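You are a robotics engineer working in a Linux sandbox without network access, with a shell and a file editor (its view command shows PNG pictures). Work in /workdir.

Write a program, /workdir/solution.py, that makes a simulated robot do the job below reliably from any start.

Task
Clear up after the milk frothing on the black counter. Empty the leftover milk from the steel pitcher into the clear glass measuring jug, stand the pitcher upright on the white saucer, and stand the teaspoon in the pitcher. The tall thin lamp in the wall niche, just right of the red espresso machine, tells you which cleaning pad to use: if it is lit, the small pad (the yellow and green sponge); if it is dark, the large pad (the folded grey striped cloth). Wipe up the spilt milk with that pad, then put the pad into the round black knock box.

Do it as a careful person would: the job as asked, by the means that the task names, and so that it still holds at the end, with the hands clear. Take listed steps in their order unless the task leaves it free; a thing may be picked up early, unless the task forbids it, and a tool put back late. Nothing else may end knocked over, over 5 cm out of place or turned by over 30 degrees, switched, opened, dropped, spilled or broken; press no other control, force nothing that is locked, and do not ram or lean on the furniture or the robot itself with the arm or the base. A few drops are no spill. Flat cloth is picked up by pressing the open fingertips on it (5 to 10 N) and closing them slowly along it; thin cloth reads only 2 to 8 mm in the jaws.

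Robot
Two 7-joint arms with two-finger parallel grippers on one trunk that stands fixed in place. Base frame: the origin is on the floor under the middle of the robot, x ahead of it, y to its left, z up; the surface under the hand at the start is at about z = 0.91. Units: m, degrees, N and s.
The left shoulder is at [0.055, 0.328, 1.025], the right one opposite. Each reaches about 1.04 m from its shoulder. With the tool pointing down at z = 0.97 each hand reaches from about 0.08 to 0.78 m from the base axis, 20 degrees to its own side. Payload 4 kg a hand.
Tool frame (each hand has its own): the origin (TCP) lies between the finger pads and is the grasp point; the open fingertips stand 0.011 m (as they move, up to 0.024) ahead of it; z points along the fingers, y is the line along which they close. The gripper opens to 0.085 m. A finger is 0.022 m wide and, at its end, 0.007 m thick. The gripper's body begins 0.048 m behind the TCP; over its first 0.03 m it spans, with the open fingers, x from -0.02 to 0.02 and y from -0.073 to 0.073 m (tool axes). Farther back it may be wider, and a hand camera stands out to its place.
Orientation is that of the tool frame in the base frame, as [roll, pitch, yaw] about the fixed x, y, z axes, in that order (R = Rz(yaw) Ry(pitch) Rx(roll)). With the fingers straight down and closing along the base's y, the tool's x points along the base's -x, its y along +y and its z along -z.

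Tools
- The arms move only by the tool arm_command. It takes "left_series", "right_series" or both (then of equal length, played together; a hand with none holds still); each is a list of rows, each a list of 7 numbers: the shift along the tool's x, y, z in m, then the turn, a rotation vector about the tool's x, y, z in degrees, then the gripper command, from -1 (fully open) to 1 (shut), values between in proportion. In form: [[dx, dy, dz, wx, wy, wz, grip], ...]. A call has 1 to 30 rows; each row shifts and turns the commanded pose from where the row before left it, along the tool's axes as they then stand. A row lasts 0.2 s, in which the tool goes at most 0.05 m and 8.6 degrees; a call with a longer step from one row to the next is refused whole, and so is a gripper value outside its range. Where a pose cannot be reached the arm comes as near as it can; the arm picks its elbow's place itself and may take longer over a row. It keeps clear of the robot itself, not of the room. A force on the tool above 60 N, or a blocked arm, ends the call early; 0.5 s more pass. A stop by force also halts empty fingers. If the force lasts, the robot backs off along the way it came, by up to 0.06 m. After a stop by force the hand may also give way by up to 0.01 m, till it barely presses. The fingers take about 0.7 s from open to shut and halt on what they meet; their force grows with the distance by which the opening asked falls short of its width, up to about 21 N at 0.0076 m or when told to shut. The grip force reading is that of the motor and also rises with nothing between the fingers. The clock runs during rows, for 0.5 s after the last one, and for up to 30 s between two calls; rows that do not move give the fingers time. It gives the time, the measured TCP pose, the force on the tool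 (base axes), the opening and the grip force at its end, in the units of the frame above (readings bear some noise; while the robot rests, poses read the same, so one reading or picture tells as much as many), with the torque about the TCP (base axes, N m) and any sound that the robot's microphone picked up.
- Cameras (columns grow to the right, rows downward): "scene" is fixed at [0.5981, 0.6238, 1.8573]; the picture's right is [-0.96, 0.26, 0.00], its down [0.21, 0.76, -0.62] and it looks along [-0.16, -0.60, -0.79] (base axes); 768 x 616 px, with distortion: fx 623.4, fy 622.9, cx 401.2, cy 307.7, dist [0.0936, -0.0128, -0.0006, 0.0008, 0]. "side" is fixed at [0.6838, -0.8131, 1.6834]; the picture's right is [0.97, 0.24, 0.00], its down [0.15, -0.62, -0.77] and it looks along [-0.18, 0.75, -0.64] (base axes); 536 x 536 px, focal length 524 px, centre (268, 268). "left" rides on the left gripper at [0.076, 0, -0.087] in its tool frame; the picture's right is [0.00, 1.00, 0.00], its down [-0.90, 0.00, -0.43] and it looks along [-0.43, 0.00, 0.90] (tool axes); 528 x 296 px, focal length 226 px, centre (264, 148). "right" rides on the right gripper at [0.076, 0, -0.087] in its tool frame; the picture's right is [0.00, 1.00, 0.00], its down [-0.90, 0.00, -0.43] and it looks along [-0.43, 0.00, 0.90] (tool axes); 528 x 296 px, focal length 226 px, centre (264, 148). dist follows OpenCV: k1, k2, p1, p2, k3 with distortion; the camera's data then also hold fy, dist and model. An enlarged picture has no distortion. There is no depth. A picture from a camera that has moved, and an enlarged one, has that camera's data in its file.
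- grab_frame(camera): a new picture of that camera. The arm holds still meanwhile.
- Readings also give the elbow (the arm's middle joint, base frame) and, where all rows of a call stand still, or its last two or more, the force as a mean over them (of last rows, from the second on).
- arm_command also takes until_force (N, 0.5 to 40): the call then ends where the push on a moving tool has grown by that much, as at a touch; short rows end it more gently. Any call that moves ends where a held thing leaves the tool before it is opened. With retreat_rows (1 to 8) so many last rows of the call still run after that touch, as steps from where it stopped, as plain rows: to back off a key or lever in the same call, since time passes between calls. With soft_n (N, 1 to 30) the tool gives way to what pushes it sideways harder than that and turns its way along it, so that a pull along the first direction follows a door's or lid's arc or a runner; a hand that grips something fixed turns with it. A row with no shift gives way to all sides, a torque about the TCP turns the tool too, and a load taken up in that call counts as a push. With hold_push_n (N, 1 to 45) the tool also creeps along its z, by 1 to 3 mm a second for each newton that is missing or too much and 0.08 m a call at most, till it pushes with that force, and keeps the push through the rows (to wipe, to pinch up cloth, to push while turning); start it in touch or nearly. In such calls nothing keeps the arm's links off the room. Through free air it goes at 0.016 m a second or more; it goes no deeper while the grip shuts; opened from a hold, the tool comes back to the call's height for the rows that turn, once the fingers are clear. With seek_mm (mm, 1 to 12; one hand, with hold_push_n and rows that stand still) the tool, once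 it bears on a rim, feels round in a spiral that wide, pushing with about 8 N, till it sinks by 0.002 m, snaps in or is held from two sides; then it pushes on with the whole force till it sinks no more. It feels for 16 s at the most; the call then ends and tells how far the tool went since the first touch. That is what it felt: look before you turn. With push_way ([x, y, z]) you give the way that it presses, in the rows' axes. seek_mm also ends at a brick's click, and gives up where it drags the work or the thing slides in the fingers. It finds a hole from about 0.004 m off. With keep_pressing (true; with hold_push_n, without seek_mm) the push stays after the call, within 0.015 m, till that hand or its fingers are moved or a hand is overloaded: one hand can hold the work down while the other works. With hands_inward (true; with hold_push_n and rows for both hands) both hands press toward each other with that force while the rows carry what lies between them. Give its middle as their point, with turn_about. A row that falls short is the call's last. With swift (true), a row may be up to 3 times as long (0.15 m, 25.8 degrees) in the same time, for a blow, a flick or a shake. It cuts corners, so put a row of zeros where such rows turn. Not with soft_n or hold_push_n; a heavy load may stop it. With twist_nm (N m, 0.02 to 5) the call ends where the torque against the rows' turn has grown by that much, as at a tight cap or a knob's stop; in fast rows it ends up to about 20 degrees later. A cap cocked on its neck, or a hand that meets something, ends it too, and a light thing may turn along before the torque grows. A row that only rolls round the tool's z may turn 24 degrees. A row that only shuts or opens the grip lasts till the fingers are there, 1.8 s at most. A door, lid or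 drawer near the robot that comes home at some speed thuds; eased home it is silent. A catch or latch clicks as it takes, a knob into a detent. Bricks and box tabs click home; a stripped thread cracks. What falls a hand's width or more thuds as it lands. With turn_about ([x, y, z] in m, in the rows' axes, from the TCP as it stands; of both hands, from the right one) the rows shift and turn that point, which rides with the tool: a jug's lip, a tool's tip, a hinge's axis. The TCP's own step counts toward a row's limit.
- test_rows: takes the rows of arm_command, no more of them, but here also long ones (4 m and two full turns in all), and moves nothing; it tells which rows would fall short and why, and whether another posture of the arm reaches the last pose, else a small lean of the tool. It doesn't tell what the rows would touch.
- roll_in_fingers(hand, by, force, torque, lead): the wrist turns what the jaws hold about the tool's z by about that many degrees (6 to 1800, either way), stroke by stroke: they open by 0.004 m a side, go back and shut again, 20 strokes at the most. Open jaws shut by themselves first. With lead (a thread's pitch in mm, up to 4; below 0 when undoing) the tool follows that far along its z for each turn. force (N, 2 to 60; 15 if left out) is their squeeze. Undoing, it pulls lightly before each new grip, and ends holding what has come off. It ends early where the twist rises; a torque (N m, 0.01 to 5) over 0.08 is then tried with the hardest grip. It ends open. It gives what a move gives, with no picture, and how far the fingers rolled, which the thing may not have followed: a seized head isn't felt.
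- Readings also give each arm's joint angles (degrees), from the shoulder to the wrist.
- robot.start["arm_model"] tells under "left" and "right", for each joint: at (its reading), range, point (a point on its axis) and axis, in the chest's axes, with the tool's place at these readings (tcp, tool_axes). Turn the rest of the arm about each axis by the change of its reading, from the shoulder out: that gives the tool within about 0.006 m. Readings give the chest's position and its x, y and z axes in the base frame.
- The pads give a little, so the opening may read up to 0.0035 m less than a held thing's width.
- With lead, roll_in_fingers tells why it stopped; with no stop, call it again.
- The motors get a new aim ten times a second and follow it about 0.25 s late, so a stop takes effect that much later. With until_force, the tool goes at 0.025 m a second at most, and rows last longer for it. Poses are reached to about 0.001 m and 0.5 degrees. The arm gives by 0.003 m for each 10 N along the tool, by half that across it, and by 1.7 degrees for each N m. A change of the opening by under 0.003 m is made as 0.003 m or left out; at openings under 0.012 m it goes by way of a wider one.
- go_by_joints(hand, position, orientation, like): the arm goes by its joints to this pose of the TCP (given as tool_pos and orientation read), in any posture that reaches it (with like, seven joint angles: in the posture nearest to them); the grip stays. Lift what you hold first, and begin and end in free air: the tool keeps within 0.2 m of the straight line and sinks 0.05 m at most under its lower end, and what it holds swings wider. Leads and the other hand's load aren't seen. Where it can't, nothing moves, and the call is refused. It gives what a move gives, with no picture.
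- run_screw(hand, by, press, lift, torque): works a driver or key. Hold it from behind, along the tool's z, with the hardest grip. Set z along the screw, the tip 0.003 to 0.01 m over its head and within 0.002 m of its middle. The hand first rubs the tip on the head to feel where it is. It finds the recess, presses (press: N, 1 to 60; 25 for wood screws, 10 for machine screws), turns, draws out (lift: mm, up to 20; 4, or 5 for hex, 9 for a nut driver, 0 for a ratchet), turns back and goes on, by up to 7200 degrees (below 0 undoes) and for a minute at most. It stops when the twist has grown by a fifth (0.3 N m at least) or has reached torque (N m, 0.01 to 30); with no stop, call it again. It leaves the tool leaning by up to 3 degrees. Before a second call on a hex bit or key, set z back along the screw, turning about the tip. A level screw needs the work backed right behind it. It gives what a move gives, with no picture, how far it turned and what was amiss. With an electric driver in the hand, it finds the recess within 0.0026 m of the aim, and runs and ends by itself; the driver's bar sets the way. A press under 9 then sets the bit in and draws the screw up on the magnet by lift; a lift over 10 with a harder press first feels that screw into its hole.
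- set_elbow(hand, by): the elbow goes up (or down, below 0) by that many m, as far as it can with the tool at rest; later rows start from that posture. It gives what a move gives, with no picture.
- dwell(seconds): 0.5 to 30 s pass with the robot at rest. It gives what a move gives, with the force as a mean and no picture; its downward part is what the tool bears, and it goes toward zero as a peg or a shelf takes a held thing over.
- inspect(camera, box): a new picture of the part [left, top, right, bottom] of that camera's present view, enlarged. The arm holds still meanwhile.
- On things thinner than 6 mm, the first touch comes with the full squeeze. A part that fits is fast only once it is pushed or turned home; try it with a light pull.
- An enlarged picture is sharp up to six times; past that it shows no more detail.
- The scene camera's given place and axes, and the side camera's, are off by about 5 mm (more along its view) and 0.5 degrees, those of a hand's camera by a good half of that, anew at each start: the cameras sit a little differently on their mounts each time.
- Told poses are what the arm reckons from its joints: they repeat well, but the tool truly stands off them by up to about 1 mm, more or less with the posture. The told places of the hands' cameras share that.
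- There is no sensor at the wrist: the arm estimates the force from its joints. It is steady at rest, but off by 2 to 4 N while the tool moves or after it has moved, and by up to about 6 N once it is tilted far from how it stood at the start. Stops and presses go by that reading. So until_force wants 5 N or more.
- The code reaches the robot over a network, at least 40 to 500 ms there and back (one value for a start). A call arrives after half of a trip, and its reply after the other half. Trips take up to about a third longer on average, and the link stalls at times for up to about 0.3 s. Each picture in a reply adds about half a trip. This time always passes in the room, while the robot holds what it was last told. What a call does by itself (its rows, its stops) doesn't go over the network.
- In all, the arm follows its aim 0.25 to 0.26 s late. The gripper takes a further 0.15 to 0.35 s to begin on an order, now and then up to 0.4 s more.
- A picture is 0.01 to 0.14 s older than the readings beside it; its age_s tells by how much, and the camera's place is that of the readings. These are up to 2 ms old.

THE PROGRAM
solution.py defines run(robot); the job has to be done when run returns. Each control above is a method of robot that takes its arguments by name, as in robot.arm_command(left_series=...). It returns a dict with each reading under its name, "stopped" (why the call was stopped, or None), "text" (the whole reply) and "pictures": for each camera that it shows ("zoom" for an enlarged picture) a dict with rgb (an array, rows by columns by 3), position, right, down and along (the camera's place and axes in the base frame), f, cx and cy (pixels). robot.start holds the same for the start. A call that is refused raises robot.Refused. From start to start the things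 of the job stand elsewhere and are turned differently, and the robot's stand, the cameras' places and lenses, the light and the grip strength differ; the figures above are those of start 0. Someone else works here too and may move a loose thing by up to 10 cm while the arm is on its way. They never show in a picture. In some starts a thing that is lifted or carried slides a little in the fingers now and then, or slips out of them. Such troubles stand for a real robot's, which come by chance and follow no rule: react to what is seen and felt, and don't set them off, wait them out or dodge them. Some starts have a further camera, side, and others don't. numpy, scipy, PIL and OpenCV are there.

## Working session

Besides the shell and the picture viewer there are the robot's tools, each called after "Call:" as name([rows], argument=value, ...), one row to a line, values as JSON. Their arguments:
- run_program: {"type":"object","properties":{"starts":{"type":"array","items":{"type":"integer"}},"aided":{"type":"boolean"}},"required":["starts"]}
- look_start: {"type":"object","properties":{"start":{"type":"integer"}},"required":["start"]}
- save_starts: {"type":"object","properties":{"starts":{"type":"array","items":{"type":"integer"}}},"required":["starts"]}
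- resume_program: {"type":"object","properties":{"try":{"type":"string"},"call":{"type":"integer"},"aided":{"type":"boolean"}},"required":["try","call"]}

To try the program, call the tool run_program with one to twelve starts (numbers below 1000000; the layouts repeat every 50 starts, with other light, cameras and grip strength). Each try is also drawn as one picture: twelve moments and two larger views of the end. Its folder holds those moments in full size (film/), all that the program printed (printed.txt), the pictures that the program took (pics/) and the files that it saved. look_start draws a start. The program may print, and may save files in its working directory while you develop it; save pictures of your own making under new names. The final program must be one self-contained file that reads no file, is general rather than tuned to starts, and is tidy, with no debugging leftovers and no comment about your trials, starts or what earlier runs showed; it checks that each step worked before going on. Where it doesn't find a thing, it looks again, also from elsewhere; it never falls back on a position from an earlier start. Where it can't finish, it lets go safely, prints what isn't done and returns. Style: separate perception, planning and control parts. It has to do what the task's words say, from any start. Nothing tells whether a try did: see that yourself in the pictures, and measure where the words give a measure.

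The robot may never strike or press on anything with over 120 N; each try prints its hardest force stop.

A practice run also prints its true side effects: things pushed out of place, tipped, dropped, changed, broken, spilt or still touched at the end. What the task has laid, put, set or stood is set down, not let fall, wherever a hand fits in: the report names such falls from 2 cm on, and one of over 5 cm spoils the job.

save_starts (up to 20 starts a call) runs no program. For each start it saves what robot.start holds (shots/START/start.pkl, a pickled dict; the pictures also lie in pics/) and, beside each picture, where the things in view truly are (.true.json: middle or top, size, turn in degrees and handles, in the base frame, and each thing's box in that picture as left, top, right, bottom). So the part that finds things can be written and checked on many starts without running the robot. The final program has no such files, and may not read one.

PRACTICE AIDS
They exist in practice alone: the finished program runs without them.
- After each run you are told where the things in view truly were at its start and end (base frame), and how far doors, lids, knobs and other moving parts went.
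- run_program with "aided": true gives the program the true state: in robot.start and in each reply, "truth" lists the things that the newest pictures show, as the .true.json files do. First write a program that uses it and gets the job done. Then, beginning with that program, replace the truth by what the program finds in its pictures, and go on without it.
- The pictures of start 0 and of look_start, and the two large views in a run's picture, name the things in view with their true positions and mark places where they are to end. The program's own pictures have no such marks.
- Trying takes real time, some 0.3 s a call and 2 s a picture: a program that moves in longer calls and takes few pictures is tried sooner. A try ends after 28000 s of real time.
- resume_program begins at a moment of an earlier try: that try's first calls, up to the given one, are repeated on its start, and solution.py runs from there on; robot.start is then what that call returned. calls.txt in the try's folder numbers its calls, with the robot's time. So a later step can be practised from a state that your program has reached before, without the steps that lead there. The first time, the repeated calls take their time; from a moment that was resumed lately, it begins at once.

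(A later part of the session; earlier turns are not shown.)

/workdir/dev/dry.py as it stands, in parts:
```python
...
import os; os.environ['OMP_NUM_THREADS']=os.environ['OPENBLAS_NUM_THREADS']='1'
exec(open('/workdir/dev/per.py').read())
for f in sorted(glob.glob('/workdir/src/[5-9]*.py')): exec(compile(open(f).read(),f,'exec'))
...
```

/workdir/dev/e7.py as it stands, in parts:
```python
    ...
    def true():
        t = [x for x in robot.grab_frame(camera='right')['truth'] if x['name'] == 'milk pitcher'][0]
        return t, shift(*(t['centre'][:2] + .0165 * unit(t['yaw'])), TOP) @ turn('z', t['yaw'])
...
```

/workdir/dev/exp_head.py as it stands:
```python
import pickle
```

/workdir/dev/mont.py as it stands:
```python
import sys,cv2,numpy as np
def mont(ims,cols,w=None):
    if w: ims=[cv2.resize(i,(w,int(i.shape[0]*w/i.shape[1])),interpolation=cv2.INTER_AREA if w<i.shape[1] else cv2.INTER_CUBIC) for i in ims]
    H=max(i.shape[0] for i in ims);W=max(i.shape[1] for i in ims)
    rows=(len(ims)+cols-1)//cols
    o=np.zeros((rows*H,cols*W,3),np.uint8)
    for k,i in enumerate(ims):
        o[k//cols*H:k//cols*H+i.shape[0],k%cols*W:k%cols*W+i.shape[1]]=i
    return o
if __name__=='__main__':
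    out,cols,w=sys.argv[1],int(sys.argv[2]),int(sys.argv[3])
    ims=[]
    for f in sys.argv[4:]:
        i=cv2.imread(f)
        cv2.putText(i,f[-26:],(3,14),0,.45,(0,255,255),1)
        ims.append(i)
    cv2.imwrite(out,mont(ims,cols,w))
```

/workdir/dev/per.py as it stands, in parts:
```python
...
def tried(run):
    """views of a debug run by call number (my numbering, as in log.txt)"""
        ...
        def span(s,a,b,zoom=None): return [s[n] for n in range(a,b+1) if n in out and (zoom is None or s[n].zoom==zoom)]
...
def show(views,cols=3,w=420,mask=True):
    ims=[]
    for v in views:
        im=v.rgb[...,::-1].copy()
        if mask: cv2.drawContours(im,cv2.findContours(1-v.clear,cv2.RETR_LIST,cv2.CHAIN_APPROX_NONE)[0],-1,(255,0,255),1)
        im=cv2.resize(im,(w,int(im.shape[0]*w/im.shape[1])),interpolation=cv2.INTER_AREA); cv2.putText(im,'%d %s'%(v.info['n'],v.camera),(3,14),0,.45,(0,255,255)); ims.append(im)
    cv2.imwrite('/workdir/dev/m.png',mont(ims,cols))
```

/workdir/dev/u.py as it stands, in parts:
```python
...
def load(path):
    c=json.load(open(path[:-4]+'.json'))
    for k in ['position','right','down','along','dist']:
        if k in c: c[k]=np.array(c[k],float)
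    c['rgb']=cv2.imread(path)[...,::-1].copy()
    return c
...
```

```bash
cd /workdir && f(){ sed -n "/$2/,/$3/p" runs/024_start$1/log.txt | cut -c1-220 | sed 's/; the commanded pose.*//' | head -$4; }; echo ---2; f 2 "STEP stand_s" "STEP bin" 140 | grep -E "TROUBLE|HOLD|PLAN|SIGHT|SURVEY|STEP|sound|heard|until|hold_" | grep -v "1.33\]"; echo ---5;  f 5 "STEP wipe" "no arm has a way to the knock" 140 | grep -E "TROUBLE|HOLD|PLAN|SIGHT|SURVEY|STEP"| grep -v "1.33\]"
```

```text
---2
STEP stand_spoon #73
  PLAN right cost 0.21/0.00 hd -148 dsc 70 cam -0.3 [ 0.363 -0.369  0.936] [ 3 15  0 95  9 88 27]
  SIGHT #75-81 spoon 0.338 -0.384 -147 s0.71 err 1 0 1
#85 201/758 arm r 7 {'until_force': 6.0} [0.3636, -0.3671, 0.9351] F [1.2, -0.1, 4.3] o 0.0299 0.2  stopped in row 6 (right hand): the force on the tool changed by as much as was asked
  HOLD spoon centre in own axes [ 1. -0.  7.] {'yaw': -149.0, 'tilt': 0, 'foot_top_z': [0.91, 0.924]}
  HOLD spoon centre in own axes [ 1. -0.  8.] {'yaw': -149.0, 'tilt': 0, 'foot_top_z': [1.02, 1.034]}
  PLAN right cost 0.80/0.08 hd -60 dsc 36 cam 0.8 [ 0.631 -0.391  1.037] [ 18  24   0  78  56  74 -92]
  SIGHT #91-96 pitcher 0.632 -0.395 -87 s0.41 err -1 -0 -118
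  PLAN right cost 0.49/0.08 hd -80 dsc 36 cam 0.8 [ 0.631 -0.391  1.037] [ 18  36   0  58  53  95 -97]
  SIGHT #98-105 pitcher NONE
  PLAN left cost 1.61/0.65 hd -50 dsc 40 cam 0.8 [ 0.5   -0.236  1.097] [53 26  0 84  7 20 -9]
  SURVEY pitcher 0.633 -0.394 30 s0.42 err 0 1 -1
  SIGHT #108-113 pitcher 0.633 -0.395 30 s0.45 err -0 -0 -1
  PLAN right cost 0.45/0.08 hd -60 dsc 36 cam 0.8 [ 0.63  -0.391  1.037] [ 18  23   0  78  56  74 -92]
  SIGHT #117-122 pitcher 0.633 -0.394 -87 s0.41 err -0 0 -118
  PLAN right cost 0.49/0.08 hd -80 dsc 36 cam 0.8 [ 0.632 -0.39   1.037] [ 18  36   0  57  53  95 -97]
  SIGHT #124-131 pitcher NONE
  PLAN left cost 1.63/0.65 hd -50 dsc 40 cam 0.8 [ 0.5   -0.236  1.097] [53 26  0 84  7 20 -8]
  SURVEY pitcher 0.633 -0.394 30 s0.42 err 0 1 -1
  SIGHT #134-139 pitcher 0.633 -0.395 30 s0.45 err -0 -0 -1
TROUBLE the hand does not get to the pitcher
  PLAN right cost 0.60/0.00 hd -24 dsc 70 cam -0.3 [ 0.514 -0.537  0.945] [  20   19   60   97  -25   56 -157]
#145 308/1140 arm r 15 {'until_force': 6.0} [0.5139, -0.5373, 0.9371] F [1.1, 0.2, 4.4] o 0.008 33.1  stopped in row 9 (right hand): the force on the tool changed by as much as was asked
  HOLD spoon centre in own axes [3. 1. 7.] {'yaw': -26.0, 'tilt': 2, 'foot_top_z': [0.91, 0.925]}
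  PLAN right cost 0.56/0.20 hd -25 dsc 60 cam 0.5 [ 0.51  -0.535  0.936] [  3   5  30 113  -7  33   7]
  SIGHT #155-161 spoon 0.546 -0.550 -26 s0.50 err 1 -0 -0
#165 349/1265 arm r 7 {'until_force': 6.0} [0.5149, -0.5346, 0.935] F [0.4, 0.2, 3.9] o 0.0296 0.0  stopped in row 6 (right hand): the force on the tool changed by as much as was asked
  HOLD spoon centre in own axes [-2.  2.  7.] {'yaw': -28.0, 'tilt': 0, 'foot_top_z': [0.91, 0.924]}
  HOLD spoon centre in own axes [-1.  2.  7.] {'yaw': -28.0, 'tilt': 0, 'foot_top_z': [1.02, 1.034]}
  PLAN right cost 0.49/0.00 hd -60 dsc 38 cam -0.8 [ 0.628 -0.386  1.04 ] [18 23  0 77 53 75 90]
  SURVEY pitcher 0.633 -0.393 -85 s0.40 err -0 1 -116
  SIGHT #171-178 pitcher NONE
  PLAN left cost 0.35/0.00 hd -50 dsc 55 cam 0.6 [0.45  0.369 1.131] [-32   2   0  99 -36  77  90]
  SURVEY pitcher 0.633 -0.394 30 s0.43 err -0 0 -1
  SIGHT #180-185 pitcher 0.633 -0.395 30 s0.47 err -0 -0 -1
  HOLD spoon centre in own axes [-3. -2.  8.] {'yaw': 112.0, 'tilt': 82, 'foot_top_z': [1.066, 1.207]}
#188 395/1382 arm r 30 {'until_force': 6.0} [0.628, -0.3878, 1.0399] F [-1.9, -1.0, 1.0] o 0.008 32.8   
  HOLD spoon centre in own axes [-3. -2.  7.] {'yaw': 116.0, 'tilt': 83, 'foot_top_z': [0.936, 1.077]}
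  SIGHT #193-199 pitcher 0.633 -0.394 30 s0.45 err -0 0 -1
STEP wipe_up #199
  PLAN left cost 0.60/0.20 hd -91 dsc 45 cam 0.7 [0.508 0.146 0.938] [ -8  26   0  94 -46  75 118]
  SIGHT #205-211 sponge 0.507 0.124 89 s0.79 err -2 2 1
  HOLD sponge centre in own axes [-6. -1. 16.] [[-50, -32, 29], [38, -23, 12], [38, 21, 12], [-49, 30, 4]]
TROUBLE the sponge is not in the fingers
  PLAN left cost 0.94/0.40 hd -91 dsc 45 cam -0.7 [0.507 0.146 0.938] [ -8  26   0  95 -46  75 -62]
  SIGHT #227-233 sponge 0.506 0.123 90 s0.73 err -1 2 0
  HOLD sponge centre in own axes [-5. -1. 16.] [[-49, -32, 3], [35, -30, 6], [36, 26, 6], [-48, 30, 3]]
  HOLD sponge centre in own axes [-5. -1. 10.] [[-50, -31, 22], [34, -31, 3], [35, 28, 3], [-48, 31, -3]]
  PLAN left cost 0.19/0.00 hd -105 dsc 45 cam -0.7 [0.406 0.09  0.94 ] [  4  20   0 105 -47  73 -57]
#240 486/1694 arm l 9 {'until_force': 6.0} [0.4058, 0.0902, 0.944] F [0.2, 1.0, 5.5] o 0.032 10.6  stopped in row 6 (left hand): the force on the tool changed by as much as was asked
#241 493/1726 arm l 27 {'hold_push_n': 6} [0.4058, 0.0905, 0.9415] F [-0.3, 2.2, 6.6] o 0.0325 10.8   
  HOLD sponge centre in own axes [-5. -1. 10.] [[34, -31, 3], [34, 29, 3], [-48, 31, -3], [-49, -33, -4]]
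STEP bin_pad #248
---5
STEP wipe_up #106
  PLAN right cost 0.71/0.40 hd 80 dsc 55 cam 0.6 [0.383 0.096 0.939] [ 38  13   0 106 -37  40  66]
  SIGHT #112-118 sponge 0.386 0.110 80 s0.71 err -1 -1 -0
  HOLD sponge centre in own axes [ 4. -1. 16.] [[48, -32, 29], [47, 30, 4], [-37, 29, 5], [-37, -31, 5]]
  HOLD sponge centre in own axes [ 5. -1. 12.] [[48, -32, -2], [47, 30, -2], [-35, 30, 2], [-34, -32, 3]]
  PLAN right cost 0.59/0.00 hd 14 dsc 55 cam 0.6 [0.483 0.114 0.942] [ 58  26   0  88  35  44 -64]
  HOLD sponge centre in own axes [ 4. -1. 10.] [[47, -33, -3], [49, 28, 23], [-35, 30, 2], [-35, -32, 2]]
STEP bin_pad #134
TROUBLE no arm has a way to the knock box
```

```bash
cd /workdir && grep -B4 "TROUBLE the sponge" runs/024_start2/log.txt | cut -c1-150; echo; for s in 0 1 2 3 5 6 7 9 12 21; do echo "== $s: $(grep -B1 'HOLD sponge' runs/024_start$s/log.txt | grep -o ' o 0.[0-9]* [0-9.]*' | tr '\n' ' ')"; done; for s in 4 0 1 2 3 5 6 7 8 9 12 21; do echo "== $s refused $(grep -c refused runs/024_start$s/log.txt): $(sed -n '/STEP empty/,$p' runs/024_start$s/log.txt | grep SURVEY | cut -c9-50| tr '\n' ';')"; done; echo; sed -n '/STEP bin/,$p' runs/024_start7/log.txt | cut -c1-170; python3 - <<'EOF'
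import json,glob
seen=set()
for f in glob.glob('shots/7/pics/*.true.json'):
    for x in json.load(open(f))['things']:
        if x['name'] not in seen and x['name'] not in('milk pitcher','teaspoon','measuring jug','bar cloth','knock box','sponge','saucer'): seen.add(x['name']); print({k:v for k,v in x.items() if k!='box'})
EOF
```

```text
#212 430/1490 arm l 3  [0.5073, 0.1744, 1.0261] F [-1.1, 0.0, 0.6] o 0.0852 0.1   
#213 433/1495 arm l 7  [0.5067, 0.1464, 0.9374] F [0.4, 0.5, 0.6] o 0.0852 0.0   
#214 437/1516 arm l 5  [0.5074, 0.1467, 0.9409] F [-1.1, 2.9, 8.8] o 0.026 16.8   
  HOLD sponge centre in own axes [-6. -1. 16.] [[-50, -32, 29], [38, -23, 12], [38, 21, 12], [-49, 30, 4]]
TROUBLE the sponge is not in the fingers

== 0:  o 0.0344 10.3  o 0.0332 8.3  o 0.0332 8.2  o 0.0332 8.0 
== 1:  o 0.034 10.7  o 0.0332 8.6  o 0.0332 8.8  o 0.0332 8.4 
== 2:  o 0.026 16.8  o 0.032 11.8  o 0.0316 8.7  o 0.0316 8.8  o 0.0316 8.6 
== 3:  o 0.0324 11.4  o 0.032 8.6  o 0.032 8.4  o 0.032 8.3 
== 5:  o 0.034 10.6  o 0.0331 8.1  o 0.0331 8.2  o 0.0337 9.2  o 0.034 10.1  o 0.0331 8.3  o 0.0337 8.4  o 0.034 9.9  o 0.0331 8.2  o 0.0337 9.3  o 0.034 10.1  o 0.0331 7.9  o 0.0337 9.0  o 0.034 10.3  o 0.0328 7.9 
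== 6:  o 0.0324 11.2  o 0.0316 8.8  o 0.0316 8.8  o 0.0316 8.7 
== 7:  o 0.0316 11.5  o 0.0316 9.6  o 0.0316 8.6  o 0.0316 8.6 
== 9:  o 0.0333 10.2  o 0.032 8.7  o 0.032 8.6  o 0.032 9.4 
== 12:  o 0.0329 11.0  o 0.032 9.2  o 0.032 8.7  o 0.032 9.2 
== 21:  o 0.0347 10.5  o 0.0337 8.2  o 0.0337 8.0  o 0.0337 8.3 
== 4 refused 0: 
== 0 refused 0:  spoon 0.445 -0.127 -21 s0.58 err 0 -1 0;
== 1 refused 0: 
== 2 refused 0:  pitcher 0.633 -0.394 30 s0.42 err 0 1 -1; pitcher 0.633 -0.394 30 s0.42 err 0 1 -1; pitcher 0.633 -0.393 -85 s0.40 err -0 1 -; pitcher 0.633 -0.394 30 s0.43 err -0 0 -1;
== 3 refused 0: 
== 5 refused 0: 
== 6 refused 1:  spoon 0.410 -0.128 -14 s0.60 err -1 -0 -0; spoon 0.401 -0.125 -10 s0.58 err -1 -0 -1;
== 7 refused 2: 
== 8 refused 0: 
== 9 refused 0:  pitcher 0.680 -0.361 -80 s0.42 err -1 2 -; pitcher 0.680 -0.361 42 s0.44 err -1 2 -0; pitcher 0.680 -0.361 -79 s0.42 err -2 2 -;
== 12 refused 0: 
== 21 refused 1: 

STEP bin_pad #139
  PLAN left cost 1.96/0.95 hd -49 dsc 46 cam 0.7 [0.72  0.487 1.036] [-29  45   0  37 -43  88  93]
#140 249/1139 go_ l   [0.731, 0.467, 1.144] F [-0.2, -2.9, -1.1] o 0.0316 8.8 [-1, 0, -2, 0, 2, -1, 0]  
  SIGHT #141-146 knock box 0.712 0.505 28 s0.52 err -1 -0 -3
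  HOLD sponge centre in own axes [ 3. -1. 10.] [[35, -34, -2], [48, -30, 24], [37, 29, 26], [-35, 29, 0]]
#147 254/1177 arm l 4  [0.7275, 0.4697, 1.1223] F [-0.5, -2.3, -0.4] o 0.0316 9.0   
#148 256/1188 arm l 25 {'until_force': 6.0} [0.7255, 0.4705, 1.1114] F [-2.2, -4.3, -0.8] o 0.0316 8.6  stopped in row 6 (left hand): the force on the tool changed by as 
  HOLD sponge centre in own axes [ 4. -2. 10.] [[35, -34, -3], [49, -31, 24], [37, 29, 26], [-35, 29, 1]]
#149 259/1201 arm l 5  [0.7268, 0.4664, 1.1112] F [-4.2, -9.2, -0.9] o 0.0703 0.0   ['heard: thud']
#150 260/1203 arm l 4  [0.7289, 0.4719, 1.1446] F [-0.8, -1.1, -0.6] o 0.0708 0.0   
#151 262/1206 arm l 3  [0.7289, 0.4716, 1.1447] F [-0.8, -1.1, -0.5] o 0.0852 0.1   
  PLAN left cost 0.32/0.00 hd -15 dsc 45 cam 0.7 [0.4  0.37 1.33] [-37 -18   0  85 -34  83  47]
#152 266/1214 go_ l   [0.3999, 0.3699, 1.3307] F [0.2, -2.4, -0.8] o 0.0852 0.0 [2, 0, 1, 0, 1, 0, -1]  
  SIGHT #153-159 knock box 0.711 0.505 31 s0.67 err -2 -0 -0
END
```

```bash
cd /workdir && python3 - <<'EOF'
exec(open('dev/per.py').read())
V=tried('024_start4'); show(V.span(47,52),3,440)
EOF
```

```text
(no output)
```

View /workdir/dev/m.png

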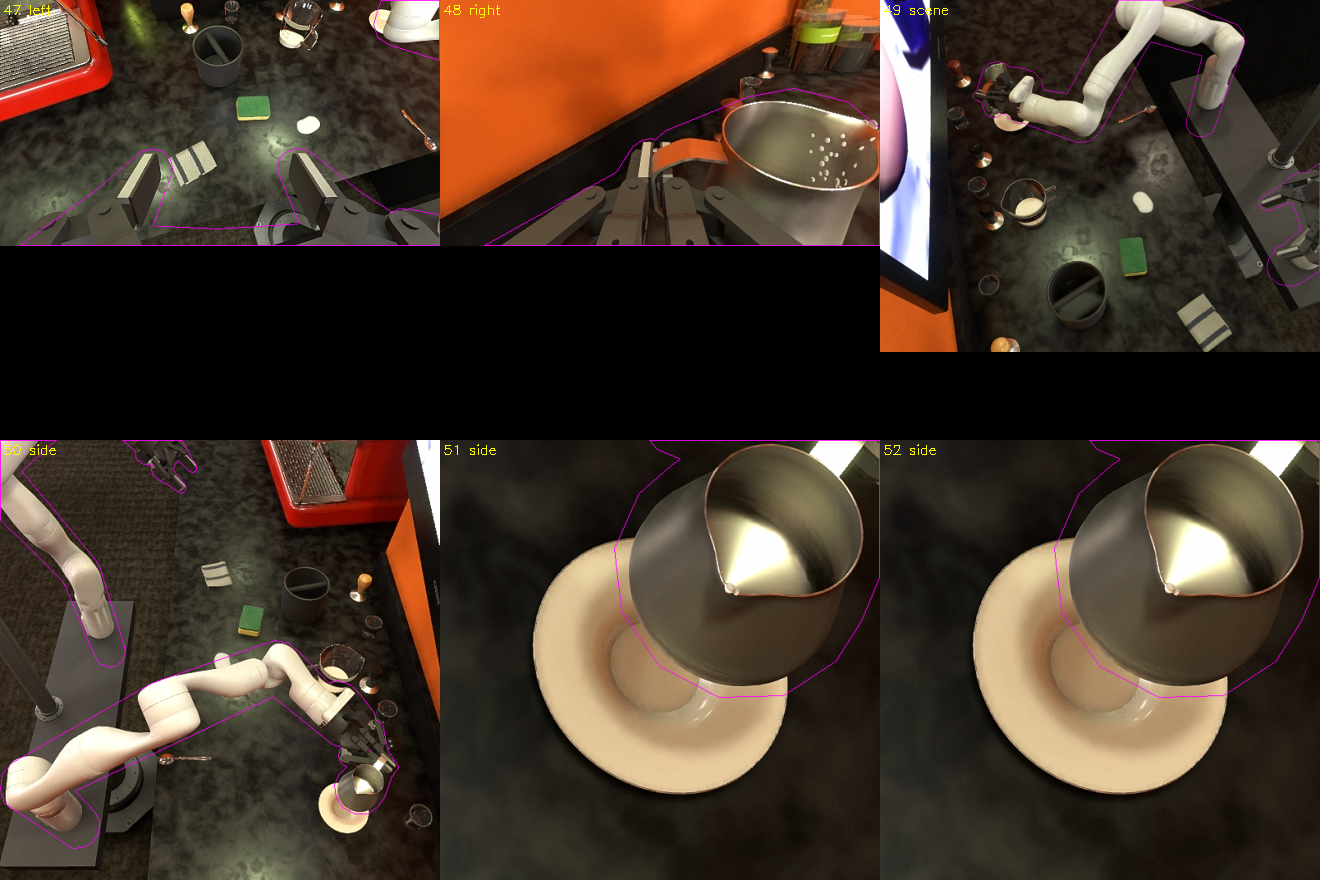

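```bash
cd /workdir && wc -l src/* && cat src/00_head* src/10_geometry*
```

```text
   40 src/00_head.py
   78 src/10_geometry.py
  177 src/20_views.py
  206 src/25_finding.py
  121 src/30_tracking.py
  159 src/40_kinematics.py
  137 src/45_planner.py
  299 src/50_ways.py
  137 src/60_control.py
  298 src/70_job.py
 1652 total
"""Clears up after the milk frothing.

The parts, in order: geometry, perception (pictures, finding things, keeping track of them),
planning (the arms, the choice of motions, the ways to do each step), control, and the job itself.
Lengths are in metres and angles in degrees, except for joint angles, which are in radians.
"""

import copy
import functools
import itertools
from dataclasses import dataclass, replace

import cv2
import numpy as np
from scipy import ndimage
from scipy.spatial.transform import Rotation

# The room
TOP = 0.91                                      # height of the counter
WORK_AREA = ((0.24, -0.66), (0.86, 0.60))       # corners of the part of it that is searched
LAMP_NICHE = np.array([1.15, 0.66, 1.2])        # about where to look for the lamp
COUNTER_FRONT = 0.39                            # from the machine's corner back to the counter's edge
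MACHINE_KEEP_OUT = (0.6, 0.55)                  # the arms stay short of this corner till the machine is seen

# The robot
SIDES = ("left", "right")
FULL_OPENING = 0.085
JOINT_MARGIN = 5                                # degrees kept from the ends of the joints
WRIST_SPAN = (0.26, 0.728)                      # least and greatest distance from shoulder to wrist
TRUNK = [(-0.05, 0, 0.055, 2.0), (0.055, 0.328, 0.06, 1.08), (0.055, -0.328, 0.06, 1.08)]   # x, y, radius, top
MAX_ROWS = 30
BRISK, GENTLE, CREEP = (0.045, 8), (0.02, 4), (0.004, 2)    # metres and degrees in a row

# The job
ATTEMPTS = 5                                    # at each step
SAUCER_WELL = 0.013                             # how high the saucer holds the pitcher
POUR_TILTS = np.arange(0, 121, 10)
SKIM = 0.008                                    # how high a thing hangs just before it is set down


# ---------------------------------------------------------------- geometry

def shift(x=0.0, y=0.0, z=0.0):
    pose = np.eye(4)
    pose[:3, 3] = x, y, z
    return pose


def turn(axis, degrees):
    pose = np.eye(4)
    pose[:3, :3] = Rotation.from_euler(axis, degrees, degrees=True).as_matrix()
    return pose


def placed(pose, points):
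    """Points given in the pose's own axes, in the axes that the pose is given in."""
    return np.asarray(points, float) @ pose[:3, :3].T + pose[:3, 3]


def unit(heading):
    return np.array([np.cos(np.radians(heading)), np.sin(np.radians(heading))])


def heading_of(vector):
    return float(np.degrees(np.arctan2(vector[1], vector[0])))


def wrapped(degrees):
    return (degrees + 180.0) % 360.0 - 180.0


def distance(a, b):
    return float(np.hypot(a[0] - b[0], a[1] - b[1]))


def arc(radius, start=0, end=360, centre=(0, 0)):
    """Points on a circle, or on an ellipse where the radius is a pair."""
    return np.array([centre + np.multiply(radius, unit(angle)) for angle in np.linspace(start, end, 49)])


def tool_pose(point, heading, descent, camera_ahead=True):
    """The fingers point along `heading`, `descent` degrees below level, and close along a level line.

    The hand's camera is on the upper (far) side of the fingers, or else on the lower (near) side.
    """
    return shift(*point) @ turn("z", heading) @ turn("y", 90 + descent) @ turn("z", 180 if camera_ahead else 0)


def between(start, end, fractions):
    """Poses on the straight way from one pose to another."""
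    swing = Rotation.from_matrix(start[:3, :3].T @ end[:3, :3]).as_rotvec()
    fractions = np.asarray(fractions, float)[:, None]
    poses = np.tile(np.eye(4), (len(fractions), 1, 1))
    poses[:, :3, :3] = start[:3, :3] @ Rotation.from_rotvec(fractions * swing).as_matrix()
    poses[:, :3, 3] = start[:3, 3] + fractions * (end[:3, 3] - start[:3, 3])
    return list(poses)


def separation(start, end):
    """How far two poses are apart, in metres and in degrees."""
    cosine = (np.trace(start[:3, :3].T @ end[:3, :3]) - 1) / 2
    return np.linalg.norm(end[:3, 3] - start[:3, 3]), np.degrees(np.arccos(np.clip(cosine, -1, 1)))


def subdivided(waypoints, step, swing, eased=False):
    """Poses along the waypoints, at most `step` metres and `swing` degrees apart, without the first."""
    gaps = [separation(a, b) for a, b in zip(waypoints, waypoints[1:])]
    marks = np.cumsum([0] + [max(way / step, angle / swing, 1e-9) for way, angle in gaps])
    ramp = 2 if eased else 0
    count = max(1, int(np.ceil(marks[-1])) + ramp)
    pace = np.minimum(ramp + 1, np.minimum(np.arange(count) + 1, count - np.arange(count)))
    poses = []
    for mark in np.cumsum(pace) / pace.sum() * marks[-1]:
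        leg = min(np.searchsorted(marks, mark) - 1, len(gaps) - 1)
        poses += between(waypoints[leg], waypoints[leg + 1], [(mark - marks[leg]) / (marks[leg + 1] - marks[leg])])
    return poses
```

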